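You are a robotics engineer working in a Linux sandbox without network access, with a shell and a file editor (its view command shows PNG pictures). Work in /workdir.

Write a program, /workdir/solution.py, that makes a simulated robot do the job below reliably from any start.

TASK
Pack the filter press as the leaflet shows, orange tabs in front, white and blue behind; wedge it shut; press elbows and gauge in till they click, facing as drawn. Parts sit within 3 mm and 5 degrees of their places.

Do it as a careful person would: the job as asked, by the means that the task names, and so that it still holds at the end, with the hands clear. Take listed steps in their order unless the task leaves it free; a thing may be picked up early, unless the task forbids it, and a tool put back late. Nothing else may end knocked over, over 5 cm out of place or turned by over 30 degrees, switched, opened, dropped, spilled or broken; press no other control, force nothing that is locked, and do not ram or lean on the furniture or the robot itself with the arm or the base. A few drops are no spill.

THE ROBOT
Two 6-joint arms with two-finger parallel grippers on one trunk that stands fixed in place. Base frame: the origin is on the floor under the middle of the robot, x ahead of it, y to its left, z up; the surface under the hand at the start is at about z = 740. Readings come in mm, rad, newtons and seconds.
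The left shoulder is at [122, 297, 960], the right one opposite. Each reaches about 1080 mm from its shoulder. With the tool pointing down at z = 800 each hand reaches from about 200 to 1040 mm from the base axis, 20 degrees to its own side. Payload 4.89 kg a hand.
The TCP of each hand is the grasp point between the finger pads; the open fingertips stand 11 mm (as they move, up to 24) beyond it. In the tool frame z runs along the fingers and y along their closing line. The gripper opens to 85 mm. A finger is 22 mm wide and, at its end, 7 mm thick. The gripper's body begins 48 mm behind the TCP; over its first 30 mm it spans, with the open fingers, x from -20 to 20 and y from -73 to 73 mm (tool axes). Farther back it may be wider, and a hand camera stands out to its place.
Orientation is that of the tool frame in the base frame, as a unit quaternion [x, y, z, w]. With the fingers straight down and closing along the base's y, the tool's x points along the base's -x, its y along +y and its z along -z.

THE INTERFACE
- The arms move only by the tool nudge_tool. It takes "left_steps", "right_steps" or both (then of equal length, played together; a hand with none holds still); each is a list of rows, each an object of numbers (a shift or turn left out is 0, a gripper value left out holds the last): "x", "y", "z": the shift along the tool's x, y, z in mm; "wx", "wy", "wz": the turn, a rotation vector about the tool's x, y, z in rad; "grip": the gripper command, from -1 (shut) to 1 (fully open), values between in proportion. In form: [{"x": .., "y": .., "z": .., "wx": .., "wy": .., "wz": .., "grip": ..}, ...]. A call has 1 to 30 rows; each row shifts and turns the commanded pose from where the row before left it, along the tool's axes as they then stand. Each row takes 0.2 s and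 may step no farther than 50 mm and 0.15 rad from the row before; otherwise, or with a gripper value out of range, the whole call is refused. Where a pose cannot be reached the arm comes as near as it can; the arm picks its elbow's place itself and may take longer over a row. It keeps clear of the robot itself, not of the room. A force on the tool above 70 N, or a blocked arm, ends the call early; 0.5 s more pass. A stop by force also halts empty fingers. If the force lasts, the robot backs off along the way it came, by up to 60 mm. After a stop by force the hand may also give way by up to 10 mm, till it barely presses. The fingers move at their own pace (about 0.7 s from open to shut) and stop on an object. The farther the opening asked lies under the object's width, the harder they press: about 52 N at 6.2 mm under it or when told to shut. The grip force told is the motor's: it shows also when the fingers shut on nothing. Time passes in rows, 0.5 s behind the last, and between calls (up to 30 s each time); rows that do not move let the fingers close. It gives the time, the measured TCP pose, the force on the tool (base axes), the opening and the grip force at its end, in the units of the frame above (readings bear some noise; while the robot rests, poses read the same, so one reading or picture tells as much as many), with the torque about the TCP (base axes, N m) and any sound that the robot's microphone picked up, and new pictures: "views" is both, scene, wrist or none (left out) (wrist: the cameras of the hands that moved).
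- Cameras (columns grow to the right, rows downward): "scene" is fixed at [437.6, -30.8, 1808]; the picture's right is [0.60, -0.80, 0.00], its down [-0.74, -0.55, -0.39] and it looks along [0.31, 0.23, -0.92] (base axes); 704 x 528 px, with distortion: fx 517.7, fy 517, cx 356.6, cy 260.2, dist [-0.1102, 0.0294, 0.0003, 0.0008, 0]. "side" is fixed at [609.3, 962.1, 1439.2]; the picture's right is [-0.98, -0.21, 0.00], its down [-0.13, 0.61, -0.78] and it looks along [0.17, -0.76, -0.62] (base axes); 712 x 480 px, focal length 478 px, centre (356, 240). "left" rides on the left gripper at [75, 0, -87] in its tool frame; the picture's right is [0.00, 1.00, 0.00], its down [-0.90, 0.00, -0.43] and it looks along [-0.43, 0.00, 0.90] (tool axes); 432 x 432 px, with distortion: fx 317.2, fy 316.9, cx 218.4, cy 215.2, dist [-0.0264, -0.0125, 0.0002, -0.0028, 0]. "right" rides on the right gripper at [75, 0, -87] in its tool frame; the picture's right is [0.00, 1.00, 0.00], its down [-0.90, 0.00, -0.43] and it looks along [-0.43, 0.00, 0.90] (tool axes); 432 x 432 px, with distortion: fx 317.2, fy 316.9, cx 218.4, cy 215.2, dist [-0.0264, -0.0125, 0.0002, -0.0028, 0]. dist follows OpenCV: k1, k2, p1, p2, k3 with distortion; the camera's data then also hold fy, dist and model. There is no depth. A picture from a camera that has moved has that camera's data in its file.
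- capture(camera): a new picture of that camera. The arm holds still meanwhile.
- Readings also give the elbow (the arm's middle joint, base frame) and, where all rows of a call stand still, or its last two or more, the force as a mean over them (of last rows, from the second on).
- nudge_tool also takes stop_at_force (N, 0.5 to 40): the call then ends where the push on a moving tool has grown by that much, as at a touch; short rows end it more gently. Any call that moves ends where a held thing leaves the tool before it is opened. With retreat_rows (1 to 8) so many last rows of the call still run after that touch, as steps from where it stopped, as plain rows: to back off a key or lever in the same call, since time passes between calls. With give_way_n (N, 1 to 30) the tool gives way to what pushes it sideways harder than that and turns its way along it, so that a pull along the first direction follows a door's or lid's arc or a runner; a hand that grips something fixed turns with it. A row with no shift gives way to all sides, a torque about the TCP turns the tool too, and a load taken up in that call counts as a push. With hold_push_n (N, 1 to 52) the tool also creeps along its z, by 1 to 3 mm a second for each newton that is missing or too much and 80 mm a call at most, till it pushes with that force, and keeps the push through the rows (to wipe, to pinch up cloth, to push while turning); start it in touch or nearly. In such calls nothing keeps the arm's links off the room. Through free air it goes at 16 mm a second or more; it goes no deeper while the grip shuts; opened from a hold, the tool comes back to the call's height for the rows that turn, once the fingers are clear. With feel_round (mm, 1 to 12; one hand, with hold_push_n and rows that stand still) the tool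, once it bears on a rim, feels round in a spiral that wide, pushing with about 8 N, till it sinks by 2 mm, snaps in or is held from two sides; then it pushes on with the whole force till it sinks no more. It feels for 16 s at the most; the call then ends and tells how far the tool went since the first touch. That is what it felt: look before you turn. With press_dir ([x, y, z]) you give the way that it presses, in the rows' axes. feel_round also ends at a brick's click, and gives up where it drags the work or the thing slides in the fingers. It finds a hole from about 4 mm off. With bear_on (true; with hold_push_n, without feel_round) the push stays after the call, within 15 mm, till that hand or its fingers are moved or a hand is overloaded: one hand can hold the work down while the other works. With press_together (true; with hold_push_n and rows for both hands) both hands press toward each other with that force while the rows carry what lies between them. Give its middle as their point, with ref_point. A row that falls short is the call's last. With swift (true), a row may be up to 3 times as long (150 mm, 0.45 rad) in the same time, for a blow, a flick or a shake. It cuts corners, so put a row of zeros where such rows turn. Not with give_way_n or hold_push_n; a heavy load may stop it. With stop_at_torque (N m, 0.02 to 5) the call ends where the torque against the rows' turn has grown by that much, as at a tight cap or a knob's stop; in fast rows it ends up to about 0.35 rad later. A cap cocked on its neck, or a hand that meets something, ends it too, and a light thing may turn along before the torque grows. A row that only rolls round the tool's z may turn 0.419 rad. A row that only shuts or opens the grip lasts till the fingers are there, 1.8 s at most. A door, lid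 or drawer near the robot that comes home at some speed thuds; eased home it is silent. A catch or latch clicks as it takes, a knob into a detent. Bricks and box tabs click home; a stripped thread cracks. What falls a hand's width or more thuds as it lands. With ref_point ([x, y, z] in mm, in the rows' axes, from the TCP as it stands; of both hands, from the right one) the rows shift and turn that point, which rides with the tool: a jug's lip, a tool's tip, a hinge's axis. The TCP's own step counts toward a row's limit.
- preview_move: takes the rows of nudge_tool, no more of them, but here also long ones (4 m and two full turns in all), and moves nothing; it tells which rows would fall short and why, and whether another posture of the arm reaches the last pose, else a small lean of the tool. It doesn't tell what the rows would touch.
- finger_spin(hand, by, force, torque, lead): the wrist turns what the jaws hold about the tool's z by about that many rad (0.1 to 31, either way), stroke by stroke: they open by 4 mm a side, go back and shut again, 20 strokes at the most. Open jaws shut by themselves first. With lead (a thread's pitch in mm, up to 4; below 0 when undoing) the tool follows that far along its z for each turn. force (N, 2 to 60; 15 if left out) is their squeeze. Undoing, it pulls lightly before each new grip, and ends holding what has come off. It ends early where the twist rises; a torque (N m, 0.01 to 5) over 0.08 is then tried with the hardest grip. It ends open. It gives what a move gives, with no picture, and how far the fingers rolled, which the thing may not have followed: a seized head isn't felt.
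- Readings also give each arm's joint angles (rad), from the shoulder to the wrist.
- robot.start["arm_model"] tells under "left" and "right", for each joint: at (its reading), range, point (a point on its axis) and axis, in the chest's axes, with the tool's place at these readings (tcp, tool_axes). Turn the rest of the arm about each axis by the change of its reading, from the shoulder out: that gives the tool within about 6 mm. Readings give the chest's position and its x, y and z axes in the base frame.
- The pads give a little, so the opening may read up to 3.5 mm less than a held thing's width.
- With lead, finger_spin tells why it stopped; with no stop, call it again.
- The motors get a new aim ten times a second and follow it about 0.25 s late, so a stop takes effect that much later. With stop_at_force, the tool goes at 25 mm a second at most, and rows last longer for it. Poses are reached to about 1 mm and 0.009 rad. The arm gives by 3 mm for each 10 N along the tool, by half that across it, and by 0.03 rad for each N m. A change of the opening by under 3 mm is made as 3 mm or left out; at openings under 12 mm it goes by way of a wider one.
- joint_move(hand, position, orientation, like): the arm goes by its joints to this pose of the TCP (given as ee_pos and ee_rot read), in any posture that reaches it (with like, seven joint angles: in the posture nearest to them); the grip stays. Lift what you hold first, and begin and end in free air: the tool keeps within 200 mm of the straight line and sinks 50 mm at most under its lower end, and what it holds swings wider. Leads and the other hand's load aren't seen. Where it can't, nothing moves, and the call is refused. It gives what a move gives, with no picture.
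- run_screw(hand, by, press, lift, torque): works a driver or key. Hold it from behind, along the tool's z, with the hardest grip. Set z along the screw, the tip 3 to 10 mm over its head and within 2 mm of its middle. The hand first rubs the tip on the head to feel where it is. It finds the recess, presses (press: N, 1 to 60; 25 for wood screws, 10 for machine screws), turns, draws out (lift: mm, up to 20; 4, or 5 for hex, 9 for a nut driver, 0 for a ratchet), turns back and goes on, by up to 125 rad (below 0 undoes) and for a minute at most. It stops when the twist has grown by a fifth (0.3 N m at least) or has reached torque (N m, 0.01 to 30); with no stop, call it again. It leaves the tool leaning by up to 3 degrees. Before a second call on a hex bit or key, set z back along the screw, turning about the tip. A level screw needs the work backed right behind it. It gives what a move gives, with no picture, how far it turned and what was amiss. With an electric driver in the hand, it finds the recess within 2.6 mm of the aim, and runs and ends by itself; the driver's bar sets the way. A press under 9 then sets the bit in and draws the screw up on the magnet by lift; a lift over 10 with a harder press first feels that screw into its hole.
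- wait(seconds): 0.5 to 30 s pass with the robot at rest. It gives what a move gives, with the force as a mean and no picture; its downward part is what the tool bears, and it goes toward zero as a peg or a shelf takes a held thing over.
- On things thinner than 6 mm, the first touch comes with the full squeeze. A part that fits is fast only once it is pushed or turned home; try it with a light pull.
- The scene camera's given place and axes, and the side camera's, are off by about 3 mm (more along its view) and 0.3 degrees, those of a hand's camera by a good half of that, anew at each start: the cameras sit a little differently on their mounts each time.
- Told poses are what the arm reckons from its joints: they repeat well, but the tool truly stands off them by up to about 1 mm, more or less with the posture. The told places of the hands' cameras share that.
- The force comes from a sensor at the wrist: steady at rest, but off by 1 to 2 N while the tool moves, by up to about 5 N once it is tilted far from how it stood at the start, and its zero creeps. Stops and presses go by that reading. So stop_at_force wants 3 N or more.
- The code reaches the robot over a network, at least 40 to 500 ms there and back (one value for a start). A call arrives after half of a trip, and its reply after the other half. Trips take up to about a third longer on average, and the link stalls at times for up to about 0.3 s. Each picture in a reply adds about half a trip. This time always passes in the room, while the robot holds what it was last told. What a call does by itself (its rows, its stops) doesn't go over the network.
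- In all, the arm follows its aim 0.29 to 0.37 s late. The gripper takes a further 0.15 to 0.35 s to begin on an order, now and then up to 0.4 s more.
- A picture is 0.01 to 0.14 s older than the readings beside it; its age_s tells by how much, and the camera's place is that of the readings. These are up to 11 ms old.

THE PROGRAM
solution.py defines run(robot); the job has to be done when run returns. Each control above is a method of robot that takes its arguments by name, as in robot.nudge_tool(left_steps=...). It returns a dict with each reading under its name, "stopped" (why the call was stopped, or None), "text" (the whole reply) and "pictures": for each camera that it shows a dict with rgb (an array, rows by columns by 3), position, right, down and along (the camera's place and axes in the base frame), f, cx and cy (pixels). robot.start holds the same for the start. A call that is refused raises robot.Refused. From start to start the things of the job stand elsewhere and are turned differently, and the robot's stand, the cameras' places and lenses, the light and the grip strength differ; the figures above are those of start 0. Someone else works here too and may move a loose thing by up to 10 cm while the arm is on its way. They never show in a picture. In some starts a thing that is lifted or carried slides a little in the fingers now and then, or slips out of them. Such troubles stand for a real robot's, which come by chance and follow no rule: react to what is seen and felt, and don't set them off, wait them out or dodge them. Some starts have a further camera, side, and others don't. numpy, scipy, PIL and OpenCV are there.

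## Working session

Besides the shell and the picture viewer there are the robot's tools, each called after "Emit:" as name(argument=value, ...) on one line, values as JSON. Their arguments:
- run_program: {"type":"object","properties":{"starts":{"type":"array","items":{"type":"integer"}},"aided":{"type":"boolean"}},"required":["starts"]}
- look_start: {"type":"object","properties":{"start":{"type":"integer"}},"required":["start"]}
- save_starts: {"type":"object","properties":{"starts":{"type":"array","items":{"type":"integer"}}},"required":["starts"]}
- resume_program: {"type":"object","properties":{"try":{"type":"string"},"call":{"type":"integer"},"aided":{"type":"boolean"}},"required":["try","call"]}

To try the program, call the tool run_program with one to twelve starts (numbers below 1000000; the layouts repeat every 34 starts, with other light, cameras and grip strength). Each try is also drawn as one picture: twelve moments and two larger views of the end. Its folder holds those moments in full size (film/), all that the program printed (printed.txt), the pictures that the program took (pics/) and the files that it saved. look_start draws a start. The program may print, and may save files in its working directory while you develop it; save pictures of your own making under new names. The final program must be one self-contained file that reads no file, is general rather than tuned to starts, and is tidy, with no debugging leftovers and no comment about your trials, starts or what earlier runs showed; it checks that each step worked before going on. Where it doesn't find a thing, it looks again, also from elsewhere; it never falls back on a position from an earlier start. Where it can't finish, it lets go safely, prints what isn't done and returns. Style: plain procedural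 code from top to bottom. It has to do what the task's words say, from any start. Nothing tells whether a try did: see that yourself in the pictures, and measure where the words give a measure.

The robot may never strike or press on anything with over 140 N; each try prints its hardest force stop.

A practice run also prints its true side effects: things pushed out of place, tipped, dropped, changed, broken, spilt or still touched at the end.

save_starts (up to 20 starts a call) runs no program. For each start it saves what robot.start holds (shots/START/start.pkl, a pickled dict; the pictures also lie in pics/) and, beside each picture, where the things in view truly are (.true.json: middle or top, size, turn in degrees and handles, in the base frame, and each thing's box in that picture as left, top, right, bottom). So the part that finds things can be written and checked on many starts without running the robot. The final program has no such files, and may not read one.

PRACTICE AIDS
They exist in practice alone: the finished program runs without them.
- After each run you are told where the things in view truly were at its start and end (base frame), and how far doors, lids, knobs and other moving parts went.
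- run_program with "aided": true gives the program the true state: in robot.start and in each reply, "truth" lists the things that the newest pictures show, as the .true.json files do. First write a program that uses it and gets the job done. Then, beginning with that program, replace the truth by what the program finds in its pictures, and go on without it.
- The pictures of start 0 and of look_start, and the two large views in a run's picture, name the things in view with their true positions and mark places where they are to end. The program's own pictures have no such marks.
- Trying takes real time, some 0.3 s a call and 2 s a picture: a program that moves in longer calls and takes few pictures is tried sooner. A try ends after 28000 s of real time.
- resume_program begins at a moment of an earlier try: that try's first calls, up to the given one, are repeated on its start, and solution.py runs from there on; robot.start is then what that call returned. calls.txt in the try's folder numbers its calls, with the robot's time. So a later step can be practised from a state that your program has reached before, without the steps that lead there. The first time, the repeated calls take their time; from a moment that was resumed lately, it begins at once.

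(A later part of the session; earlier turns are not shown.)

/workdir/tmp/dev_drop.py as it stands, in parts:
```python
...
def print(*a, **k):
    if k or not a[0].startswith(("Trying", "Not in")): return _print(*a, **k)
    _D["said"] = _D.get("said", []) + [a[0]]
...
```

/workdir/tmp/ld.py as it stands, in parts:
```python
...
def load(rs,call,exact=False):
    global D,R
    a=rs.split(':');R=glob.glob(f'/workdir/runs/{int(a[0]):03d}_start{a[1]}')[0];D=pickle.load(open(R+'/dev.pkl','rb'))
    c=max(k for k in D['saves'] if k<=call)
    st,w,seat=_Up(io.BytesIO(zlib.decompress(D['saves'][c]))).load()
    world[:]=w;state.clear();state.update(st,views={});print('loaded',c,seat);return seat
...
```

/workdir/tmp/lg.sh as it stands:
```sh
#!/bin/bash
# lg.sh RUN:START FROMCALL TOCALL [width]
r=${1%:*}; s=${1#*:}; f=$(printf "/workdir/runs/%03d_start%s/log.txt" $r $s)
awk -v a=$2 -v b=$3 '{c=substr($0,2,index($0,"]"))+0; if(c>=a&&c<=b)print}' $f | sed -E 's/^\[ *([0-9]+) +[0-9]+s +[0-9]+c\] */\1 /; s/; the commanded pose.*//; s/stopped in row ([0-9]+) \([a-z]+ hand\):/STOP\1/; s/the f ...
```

```bash
cd /workdir; python3 - <<'E'
import pickle,numpy as np
for r in ('016_start22','016_start23'):
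    D=pickle.load(open(f'/workdir/runs/{r}/dev.pkl','rb'));last={}
    for c,tr in sorted(D['truth'].items()):
        for t in tr:
            if 'stand' in t['name']:
                k=(tuple(t['centre']),t['yaw'])
                if k!=last.get('s'): print(r,c,k)
                last['s']=k
E
```

```text
016_start22 1 ((753.0, 72.0, 793.0), -87.0)
016_start23 1 ((740.0, 77.0, 793.0), -86.0)
016_start23 1293 ((737.0, 80.0, 814.0), -86.0)
016_start23 1295 ((737.0, 84.0, 805.0), -86.0)
016_start23 1297 ((737.0, 84.0, 805.0), -87.0)
016_start23 1299 ((738.0, 84.0, 807.0), -87.0)
016_start23 1303 ((738.0, 83.0, 808.0), -86.0)
016_start23 1308 ((737.0, 83.0, 806.0), -85.0)
016_start23 1310 ((737.0, 84.0, 806.0), -85.0)
016_start23 1314 ((746.0, 78.0, 806.0), -87.0)
016_start23 1318 ((745.0, 77.0, 806.0), -87.0)
016_start23 1319 ((745.0, 78.0, 803.0), -87.0)
016_start23 1320 ((745.0, 79.0, 801.0), -87.0)
016_start23 1321 ((743.0, 81.0, 793.0), -87.0)
016_start23 1323 ((743.0, 81.0, 795.0), -87.0)
016_start23 1325 ((742.0, 81.0, 795.0), -87.0)
016_start23 1327 ((746.0, 77.0, 807.0), -88.0)
016_start23 1331 ((746.0, 77.0, 807.0), -87.0)
016_start23 1333 ((747.0, 76.0, 808.0), -88.0)
016_start23 1337 ((748.0, 75.0, 810.0), -88.0)
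016_start23 1339 ((747.0, 75.0, 809.0), -88.0)
016_start23 1341 ((736.0, 141.0, 793.0), -86.0)
016_start23 1398 ((735.0, 141.0, 793.0), -86.0)
016_start23 1450 ((733.0, 141.0, 794.0), -86.0)
016_start23 1457 ((734.0, 141.0, 793.0), -86.0)
016_start23 1464 ((733.0, 141.0, 793.0), -86.0)
016_start23 1477 ((733.0, 141.0, 794.0), -86.0)
016_start23 1478 ((732.0, 141.0, 794.0), -86.0)
016_start23 1479 ((732.0, 141.0, 793.0), -86.0)
016_start23 1480 ((732.0, 141.0, 794.0), -86.0)
016_start23 1481 ((732.0, 141.0, 793.0), -86.0)
016_start23 1509 ((732.0, 141.0, 793.0), -85.0)
016_start23 1519 ((731.0, 141.0, 793.0), -85.0)
```

```bash
cd /workdir; tmp/lg.sh 16:22 404 482 200 | grep -v "track .* plate \[\|track orange\|seek\|track stand"; python3 - <<'E'
import pickle,numpy as np
D=pickle.load(open(f'/workdir/runs/016_start22/dev.pkl','rb'));last=None
for c,tr in sorted(D['truth'].items()):
    for t in tr:
        if 'wedge' in t['name']:
            k=(tuple(t['centre']),t['yaw'])
            if k!=last: print(c,k)
            last=k
E
```

```text
404 > right 2  [780.7, -250.3, 972.7] F [-0.4, 0.0, -0.2] w 18.1
405 > right 3  [777.8, -127.2, 972.9] F [0.0, -0.4, 0.5] w 31.9
405 DROP white plate
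405 !! the white plate was dropped by the test
405 find_part white plate
405 locate white plate [758.2, -128.8, 790.0] 110
406 > right 21  [277.5, -680.2, 1107.6] F [-0.6, -0.2, 0.4] w 31.9
407 > left 24  [704.7, -87.6, 1014.1] F [1.0, -0.2, 0.9] w 85.3
409 > left 16  [780.4, 45.4, 943.9] F [1.7, 0.3, 2.4] w 85.3
410 #225 rummage white plate [v408,v410] 0.4 
411 > left 30  [738.6, -194.8, 974.7] F [2.1, 0.0, 1.0] w 85.3
412 > left 1  [738.3, -195.5, 974.4] F [1.9, -0.3, 0.7] w 85.3
414 > left 12  [646.3, -284.7, 912.1] F [2.0, -0.5, 0.7] w 85.3
416 > left 10  [675.0, -139.8, 915.7] F [3.0, -0.6, 2.1] w 85.3
417 #227 rummage white plate [v413,v415,v417] 0.39 moved [3.8, -2.1, 39.1] [-5.0, 162.1, 65.8]
418 > left 12  [706.1, -162.2, 978.5] F [1.5, -0.1, 0.6] w 85.3
420 > left 8  [612.3, -247.6, 916.8] F [1.9, -0.4, 0.6] w 85.3
422 > left 15  [781.6, -57.8, 919.2] F [1.2, -0.1, 2.3] w 85.3
423 #229 rummage white plate [v419,v421,v423] 0.73 moved [4.2, 8.0, -11.1] [-125.4, -7.7, 5.6]
423 = True
423 take_stock
424 > left 9  [751.5, 73.8, 1015.0] F [0.4, -0.5, 0.1] w 85.3
426 > left 30  [793.5, 423.6, 983.2] F [0.2, -0.1, 0.3] w 85.3
427 > left 4  [795.8, 445.4, 985.2] F [0.0, -0.3, 0.2] w 85.3
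429 > left 30  [710.6, -234.9, 986.8] F [1.3, -0.1, 1.4] w 85.3
431 > left 19  [695.8, 334.6, 895.5] F [-0.2, 0.5, -0.1] w 85.3
432 pick_to_seat [white plate] [755.4, 38.3, 740.0] yaw -86.6 z [0.0, -0.0, 1.0]
432 = [right,white plate,grasp(w14 o27 c1.5)]
432 take right white plate grasp(w14 o27 c1.5)
433 > left 16  [278.2, 680.5, 1110.5] F [0.7, 0.3, 0.3] w 85.3
434 > right 19  [755.7, -194.7, 918.3] F [-0.6, -0.3, 1.0] w 26.9
435 close_on right white plate grasp(w14 o27 c1.5)
436 > right 2  [755.5, -195.8, 904.0] F [-0.6, 0.1, 0.5] w 26.9
437 > right 11 {saf: 7} [753.8, -193.3, 854.0] F [-0.3, -0.2, 0.2] w 26.9
438 > right 1  [753.8, -193.2, 854.5] F [-0.5, -0.1, 0.5] w 14.1
438 way_out right white plate grasp(w14 o27 c1.5)
438 = [[754.9, -192.1, 858.1] yaw 129.6 z [-0.07, 0.08, -0.99],[753.7, -189.6, 860.9] yaw 130.4 z [-0.07, 0.07, -1.0],[752.3, -188.9, 864.4] yaw 131.2 z [-0.08, 0.07, -0.99]]
439 > right 28 {saf: 15} [758.4, -192.0, 967.4] F [-1.0, -0.8, -5.4] w 14.1
440 regrasp right white plate
440 hand_over right white plate gen
441 > right 12  [879.8, -8.8, 872.0] F [-1.6, 0.2, -3.1] w 14.5
442 > left 23  [879.2, 112.3, 899.7] F [2.0, 0.4, 2.0] w 31.3
444 close_on left white plate grasp(w18 o31 c0.0)
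445 > left 2  [878.0, 102.5, 888.4] F [1.8, 0.3, 2.3] w 31.3
446 > left 11 {saf: 7} [878.2, 82.0, 862.6] F [2.4, -0.9, 3.9] w 31.3 STOP10 force
447 > left 4  [877.7, 111.7, 900.4] F [1.8, -0.1, 1.8] w 31.3
447 !! the left hand met something on its way to the white plate
447 !! the left hand met something on its way to the white plate
447 !! the left hand met something on its way to the white plate
447 regrasp right white plate
447 hand_over right white plate gen
448 > right 20  [646.2, -51.2, 871.5] F [-2.3, -0.2, -3.0] w 14.1
449 > left 24  [604.8, 62.6, 899.1] F [2.5, -0.3, 2.3] w 31.3
451 close_on left white plate grasp(w18 o31 c0.0)
452 > left 2  [608.9, 53.6, 887.9] F [2.0, -0.2, 2.2] w 31.3
453 > left 11 {saf: 7} [619.0, 24.6, 848.2] F [2.4, 0.4, 2.3] w 31.3
454 > left 1  [618.7, 24.6, 848.4] F [2.1, -0.1, 2.5] w 18.1
455 > right 1  [646.2, -51.3, 871.4] F [-1.9, 0.2, -2.7] w 26.9
456 > right 14 {saf: 15} [659.8, -88.2, 922.8] F [-2.6, -0.3, -2.9] w 26.9
458 = True
458 hang left white plate
459 > right 20  [276.7, -678.4, 1109.4] F [0.1, 0.3, 0.7] w 26.9
460 > left 30  [734.8, 32.8, 1011.1] F [0.9, 0.2, 0.0] w 18.1
461 > left 12  [775.1, 35.2, 973.8] F [0.7, 0.1, -0.5] w 18.1
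463 > left 2  [775.2, 36.3, 973.7] F [0.1, 0.3, -0.2] w 18.1
463 lower left [756.0, 33.4, 740.5] yaw -86.5 z [0.0, -0.0, 1.0] 8
464 > left 22 {saf: 8} [775.7, 36.3, 863.9] F [0.7, 0.6, 0.2] w 18.1
465 > left 5 {saf: 12} [775.7, 41.3, 864.0] F [-1.7, -4.5, -0.6] w 18.1
466 > left 1  [775.8, 41.2, 864.0] F [0.3, -0.1, 0.3] w 30.9
467 > left 13 {saf: 15} [775.6, 44.1, 928.9] F [0.6, -0.3, 0.1] w 30.9
467 check white plate
468 = True
468 misfit white plate [-0.5, 0.6, -0.1] [0.0, 1.3, 0.0] False
468 install orange frame [48.0,0,0]
468 pick_to_seat [orange frame] [756.0, 23.8, 740.0] yaw -86.6 z [0.0, -0.0, 1.0]
468 = [left,orange frame,grasp(w18 o31 c0.0)]
468 take left orange frame grasp(w18 o31 c0.0)
469 > left 27  [771.3, 498.8, 930.8] F [0.2, 0.1, 0.2] w 30.9
470 close_on left orange frame grasp(w18 o31 c0.0)
471 > left 2  [771.1, 497.6, 912.0] F [0.8, -0.1, 0.5] w 30.9
472 > left 10 {saf: 7} [771.8, 497.7, 861.9] F [0.4, 0.0, 0.3] w 30.9
473 > left 1  [771.8, 497.7, 862.1] F [0.6, 0.1, 0.4] w 18.1
474 > left 22 {saf: 15} [771.1, 497.5, 972.0] F [0.3, 0.0, -0.7] w 18.1
474 hang left orange frame
475 > left 14  [734.4, 18.0, 969.7] F [0.8, 0.1, -0.1] w 18.1
477 > left 2  [736.6, 18.3, 972.2] F [0.3, 0.7, -0.6] w 18.1
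477 lower left [756.4, 19.2, 740.5] yaw -86.6 z [0.0, -0.0, 1.0] 8
478 > left 22 {saf: 8} [736.8, 17.7, 862.7] F [0.6, 0.2, -0.1] w 18.1
479 > left 5 {saf: 12} [736.0, 22.6, 862.5] F [0.2, -2.4, -0.3] w 18.1
480 > left 1  [735.9, 24.3, 861.9] F [0.4, -0.1, -0.2] w 30.4
481 > left 14 {saf: 15} [736.8, 22.8, 927.5] F [0.1, 0.3, -0.2] w 30.4
481 check orange frame
482 = True
482 misfit orange frame [-0.1, 0.0, 0.1] [0.0, 0.5, -0.3] False
482 install blue plate [62.0,0,0]
482 pick_to_seat [blue plate] [757.1, 10.5, 740.1] yaw -86.6 z [0.0, -0.0, 1.0]
482 = [right,blue plate,grasp(w18 o31 c0.0)]
482 take right blue plate grasp(w18 o31 c0.0)
1 ((768.0, -389.0, 812.0), -86.0)
439 ((756.0, -378.0, 813.0), -91.0)
441 ((878.0, -159.0, 818.0), -94.0)
446 ((878.0, -160.0, 818.0), -93.0)
556 ((878.0, -156.0, 819.0), -93.0)
557 ((878.0, -156.0, 818.0), -93.0)
585 ((878.0, -155.0, 818.0), -93.0)
615 ((878.0, -156.0, 818.0), -93.0)
645 ((878.0, -153.0, 818.0), -93.0)
807 ((879.0, -153.0, 818.0), -93.0)
808 ((879.0, -153.0, 929.0), -93.0)
810 ((758.0, -27.0, 922.0), -86.0)
813 ((758.0, -26.0, 812.0), -86.0)
814 ((758.0, -27.0, 812.0), -86.0)
```

```bash
cd /workdir; tmp/lg.sh 16:23 1270 1345 200 | grep -v "track .* plate \[\|track orange\|seek\|track stand\|aligned"
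```

```text
1270 #724 track red elbow [v1269,v1270] 0.76 moved [-0.3, 0.0, -0.0] [0.1, 0.4, -0.5]
1270 = True
1270 press_in left red elbow
1271 > right 22  [278.5, -680.8, 1107.1] F [-0.3, -0.6, -1.0] w 30.0
1272 > left 18  [705.5, 211.6, 871.7] F [-0.7, 0.2, 1.4] w 17.3
1274 > right 25  [740.1, 126.3, 901.3] F [0.5, -1.5, -3.3] w 84.7
1275 #726 track red elbow [v1273,v2275] 0.73 moved [-0.3, 0.4, -0.8] [1.5, 2.2, -0.8]
1276 > left 2  [705.8, 212.8, 872.7] F [-0.7, 0.2, 1.3] w 17.3
1277 > left 13 {saf: 6} [705.8, 213.2, 854.4] F [-0.5, 0.5, 2.2] w 16.8 STOP13 force
1278 > left 12 {hold_push_n: 10} [705.7, 213.3, 854.2] F [-2.8, 1.2, 9.8] w 16.8
1279 > left 12 {hold_push_n: 52, feel_round: 4} [704.2, 213.0, 834.7] F [-4.1, 0.2, 6.0] w 16.8 went [-1.2, -0.2, -19.4] heard: snap STOP12 sank
1280 > left 1  [704.1, 213.0, 834.7] F [-0.5, 0.4, 1.8] w 30.0
1281 > left 14 {saf: 15} [705.1, 217.0, 898.3] F [-0.4, 0.2, 0.8] w 30.0
1281 check red elbow
1283 #729 track red elbow [v1282,v2283] 0.84 moved [0.1, 0.9, 0.5] [-0.2, 0.1, -6.7]
1284 > left 18  [280.6, 681.4, 1111.8] F [-0.6, 0.3, 1.1] w 30.0
1285 > right 16  [670.0, 239.9, 928.3] F [1.2, -2.0, -0.4] w 84.7
1286 #732 track red elbow [v1282,v2283,v2286] 0.86 moved [0.1, 1.0, 0.8] [-0.1, 0.2, -6.9]
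1286 = True
1286 misfit red elbow [0.1, 1.0, 0.8] [-0.1, 0.2, -6.9] True
1286 pick_to_seat [red elbow] [704.3, 212.3, 810.3] yaw -86.0 z [-0.0, 0.0, 1.0]
1286 = [left,red elbow,grasp(w16.8 o29.8 c0.0)]
1286 take left red elbow grasp(w16.8 o29.8 c0.0)
1287 > right 27  [277.7, -679.7, 1110.5] F [0.1, -1.0, -1.1] w 84.7
1288 > left 18  [702.9, 211.6, 911.6] F [-0.2, 0.0, 1.3] w 30.0
1289 #735 track red elbow [v1289] 0.88 moved [0.0, 0.1, 0.0] [0.0, -0.0, 0.3]
1289 close_on left red elbow grasp(w16.8 o29.8 c0.0)
1290 > left 2  [704.4, 212.4, 896.9] F [-0.6, 0.2, 1.9] w 30.0
1291 > left 11 {saf: 7} [704.4, 212.2, 846.9] F [-0.5, 0.0, 1.6] w 30.0
1292 > left 1  [704.5, 212.2, 846.9] F [-0.4, 0.0, 2.2] w 16.8
1293 > left 9 {saf: 40} [703.1, 209.3, 887.5] F [1.6, -8.2, -28.8] w 16.8
1294 #736 track red elbow [v1294] 0.7 moved [0.1, 0.1, -0.3] [-1.0, 5.9, -0.6]
1294 press_in left red elbow
1295 > left 4  [702.8, 218.5, 871.8] F [-2.3, 6.6, -21.2] w 16.8
1297 > right 25  [736.3, 131.4, 899.7] F [0.0, -1.7, -3.1] w 84.7
1298 #738 track red elbow [v1296,v2298] 0.64 moved [1.3, 1.5, -1.7] [0.8, 1.6, -5.4]
1299 > left 3  [703.7, 218.0, 874.9] F [-0.8, 1.2, -23.7] w 16.3
1301 > right 3  [738.5, 128.5, 900.7] F [-0.4, -1.8, -3.5] w 84.7
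1302 #739 track red elbow [v1300,v2302] 0.68 moved [-4.9, 0.5, -0.1] [-2.7, 12.9, -7.9]
1303 > left 5  [701.5, 220.6, 877.1] F [-2.0, 3.7, -22.3] w 16.8
1305 > right 3  [737.5, 129.6, 901.6] F [-0.4, -1.8, -3.4] w 84.7
1306 #741 track red elbow [v1304,v2306] 0.62 moved [0.2, 1.3, 2.1] [-0.8, 4.4, -4.5]
1306 !! the red elbow does not sit still in the left hand
1306 press_in left red elbow
1307 > right 25  [277.6, -679.2, 1111.2] F [-0.5, -0.8, -1.2] w 84.7
1308 > left 3  [699.1, 222.2, 874.5] F [-0.8, -0.2, -23.2] w 17.3
1310 > right 26  [744.5, 150.5, 922.7] F [-0.3, -1.7, -2.9] w 84.7
1311 #743 track red elbow [v1309,v2311] 0.55 moved [-2.2, -0.9, 0.1] [-4.7, 2.9, -3.1]
1312 > right 19  [717.4, 148.7, 930.8] F [0.1, -1.7, -2.6] w 84.7
1313 #744 track red elbow [v1309,v2311,v1313] 0.57 moved [-2.0, -0.8, 0.1] [-3.2, 2.6, -3.8]
1314 > left 3  [711.9, 217.0, 876.0] F [-3.7, 10.9, -19.3] w 17.3
1316 > right 5  [736.1, 120.3, 901.5] F [0.8, -1.7, -3.7] w 84.7
1317 #746 track red elbow [v1315,v2317] 0.63 moved [-1.2, 0.1, -1.1] [-1.7, 2.7, -1.7]
1318 > left 2  [709.3, 216.1, 876.6] F [-2.3, 8.7, -20.2] w 17.3
1319 > left 13 {saf: 6} [710.0, 217.2, 872.2] F [0.9, -1.0, -24.2] w 17.3 STOP5 force
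1320 > left 12 {hold_push_n: 10} [708.7, 218.7, 866.9] F [0.2, 3.8, -21.7] w 17.3
1321 > left 12 {hold_push_n: 52, feel_round: 4} [706.0, 224.2, 852.2] F [5.2, -4.0, -14.8] w 17.3 went [-2.5, 5.4, -14.7] STOP12 sank
1322 > left 12 {hold_push_n: 52} [705.9, 224.4, 852.1] F [-0.9, -4.1, 21.4] w 17.3
1323 > left 12 {hold_push_n: 2} [704.7, 222.7, 855.5] F [3.4, -6.3, -26.0] w 16.8
1325 > right 11  [749.1, 150.8, 909.4] F [-0.1, -1.2, -2.2] w 84.7
1326 #747 track red elbow [v2324,v2326] 0.41 moved [-1.8, 1.2, 0.5] [-0.2, 0.0, 0.1]
1327 > left 5 {saf: 40} [710.7, 215.4, 878.9] F [-0.5, 4.0, -22.6] w 17.3
1327 !! the red elbow did not go into its socket
1327 press_in left red elbow
1328 > right 26  [277.8, -679.8, 1110.8] F [0.0, -0.8, -0.9] w 84.7
1329 > left 3  [710.7, 215.3, 878.7] F [-0.4, 3.9, -22.7] w 17.3
1331 > right 26  [758.1, 136.3, 917.5] F [-2.6, -5.1, -2.7] w 85.2
1332 #749 track red elbow [v1330,v2332] 0.62 moved [-2.0, 0.1, -1.4] [-2.7, 4.3, -5.1]
1333 > left 3  [711.6, 214.2, 881.7] F [-2.3, 16.6, -20.4] w 16.8
1335 > right 14  [739.1, 117.4, 905.0] F [0.6, -1.2, -2.8] w 84.7
1336 #751 track red elbow [v1334,v2336] 0.58 moved [-1.9, 2.5, -4.5] [-0.6, 8.7, -7.4]
1337 > left 4  [712.8, 213.4, 887.0] F [-0.6, 10.1, -20.1] w 16.3
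1339 > right 10  [724.9, 119.2, 918.1] F [6.3, -0.1, -0.7] w 85.2
1340 #754 track red elbow [v1338,v2340] 0.66 moved [-6.7, -4.8, 3.2] [-10.7, 14.5, 0.1]
1340 !! the red elbow does not sit still in the left hand
1340 regrasp left red elbow
1340 hand_over left red elbow gen
1340 = False
1340 hand_over left red elbow gen
1341 > left 28  [651.6, 69.5, 841.4] F [2.3, 0.9, 2.1] w 16.3 heard: pop
1342 > right 14  [614.9, -16.8, 882.4] F [1.5, -1.3, -1.9] w 29.5
1344 #755 track red elbow [v1343,v1344] 0.8 moved [0.8, 1.2, 0.0] [-0.4, 1.9, -1.5]
1344 close_on right red elbow grasp(w17 o30 c0.0)
1345 > right 2  [617.3, -5.8, 871.7] F [1.5, -1.5, -1.6] w 29.5
```

```bash
cd /workdir; python3 tmp/rv.py 16:22 225 227 229 v440; cp tmp/a.png tmp/b.png;  python3 tmp/rv.py 16:23 724 726 729; grep -n "rummage" runs/016_start23/log.txt | sed -n 9,12p | cut -c1-130;  grep -n "rummage orange" runs/016_start24/log.txt | head -3 | cut -c1-130; grep -n "rummage red" runs/016_start25/log.txt | head -3 | cut -c1-130
```

```text
878:[374  1012s  107c]    #242 rummage wedge [v371,v374] 0.6  -> [895.3, 77.5, 741.9] yaw 52.9 z [-0.48, -0.86, 0.15]
893:[384  1045s  114c]    #244 rummage wedge [v377,v382,v384] 0.54 moved [-1.4, -1.2, -1.1] [0.1, -0.3, -178.8] -> [897.0, 77.6, 7
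906:[391  1074s  120c]    #246 rummage wedge [v389,v391] 0.59  -> [898.3, 77.4, 741.0] yaw -113.5 z [-0.5, -0.86, 0.14]
918:[398  1097s  127c]    #248 rummage wedge [v394,v396,v398] 0.55 moved [0.5, -0.5, 0.1] [-0.7, 0.1, -0.9] -> [897.1, 78.0, 740.5
389:[149   427s   45c]    #126 rummage orange frame [v146,v149] 0.89  -> [602.0, -93.9, 835.2] yaw -9.9 z [0.7, 0.22, -0.68]
401:[156   453s   53c]    #128 rummage orange frame [v151,v154,v156] 0.87 moved [0.2, 0.4, -0.4] [0.3, 0.6, 0.1] -> [601.4, -94.7,
433:[169   508s   71c]    #135 rummage orange frame [v167,v169] 0.83  -> [602.3, -94.8, 836.0] yaw -10.2 z [0.7, 0.22, -0.67]
1209:[529  1476s  245c]    #274 rummage red elbow [v526,v529] 0.87  -> [697.0, 279.8, 759.2] yaw -45.8 z [0.71, 0.68, -0.18]
1221:[536  1504s  252c]    #276 rummage red elbow [v532,v534,v536] 0.88 moved [0.9, 1.9, 1.4] [11.6, -0.6, -6.2] -> [698.6, 279.7,
1260:[550  1566s  269c]    #289 rummage red elbow [v548,v550] 0.93  -> [697.7, 278.9, 756.9] yaw -45.2 z [0.71, 0.7, -0.03]Traceback (most recent call last):
  File "/workdir/tmp/rv.py", line 16, in <module>
    f,g,vs=getfit(int(a.rstrip('w')));small=g[0]['kind'] in('gauge','red elbow','blue elbow') and a[-1]!='w'
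           ~~~~~~^^^^^^^^^^^^^^^^^^^^
  File "/workdir/tmp/rv.py", line 10, in getfit
    f=[f for f in D['fits'] if f['n']==n][0];world[:]=[new_thing(k,p) for k,p in f['world']];return f,[world[i] for i in f['group']],[getview(i) for i in f['views']]
                                                                                                                                      ~~~~~~~^^^
  File "/workdir/tmp/rv.py", line 7, in getview
    m=D['views'][i];K=[k for k in D['views'] if k<1000];f=sorted(glob.glob(RUN+'/pics/*.png'),key=lambda f:int(os.path.basename(f).split('_')[0]))[-len(K):][K.index(i%1000)];rgb=cv2.imread(f)[...,::-1]
                                                                                                                                                             ~~~~~~~^^^^^^^^
ValueError: 269 is not in list
```

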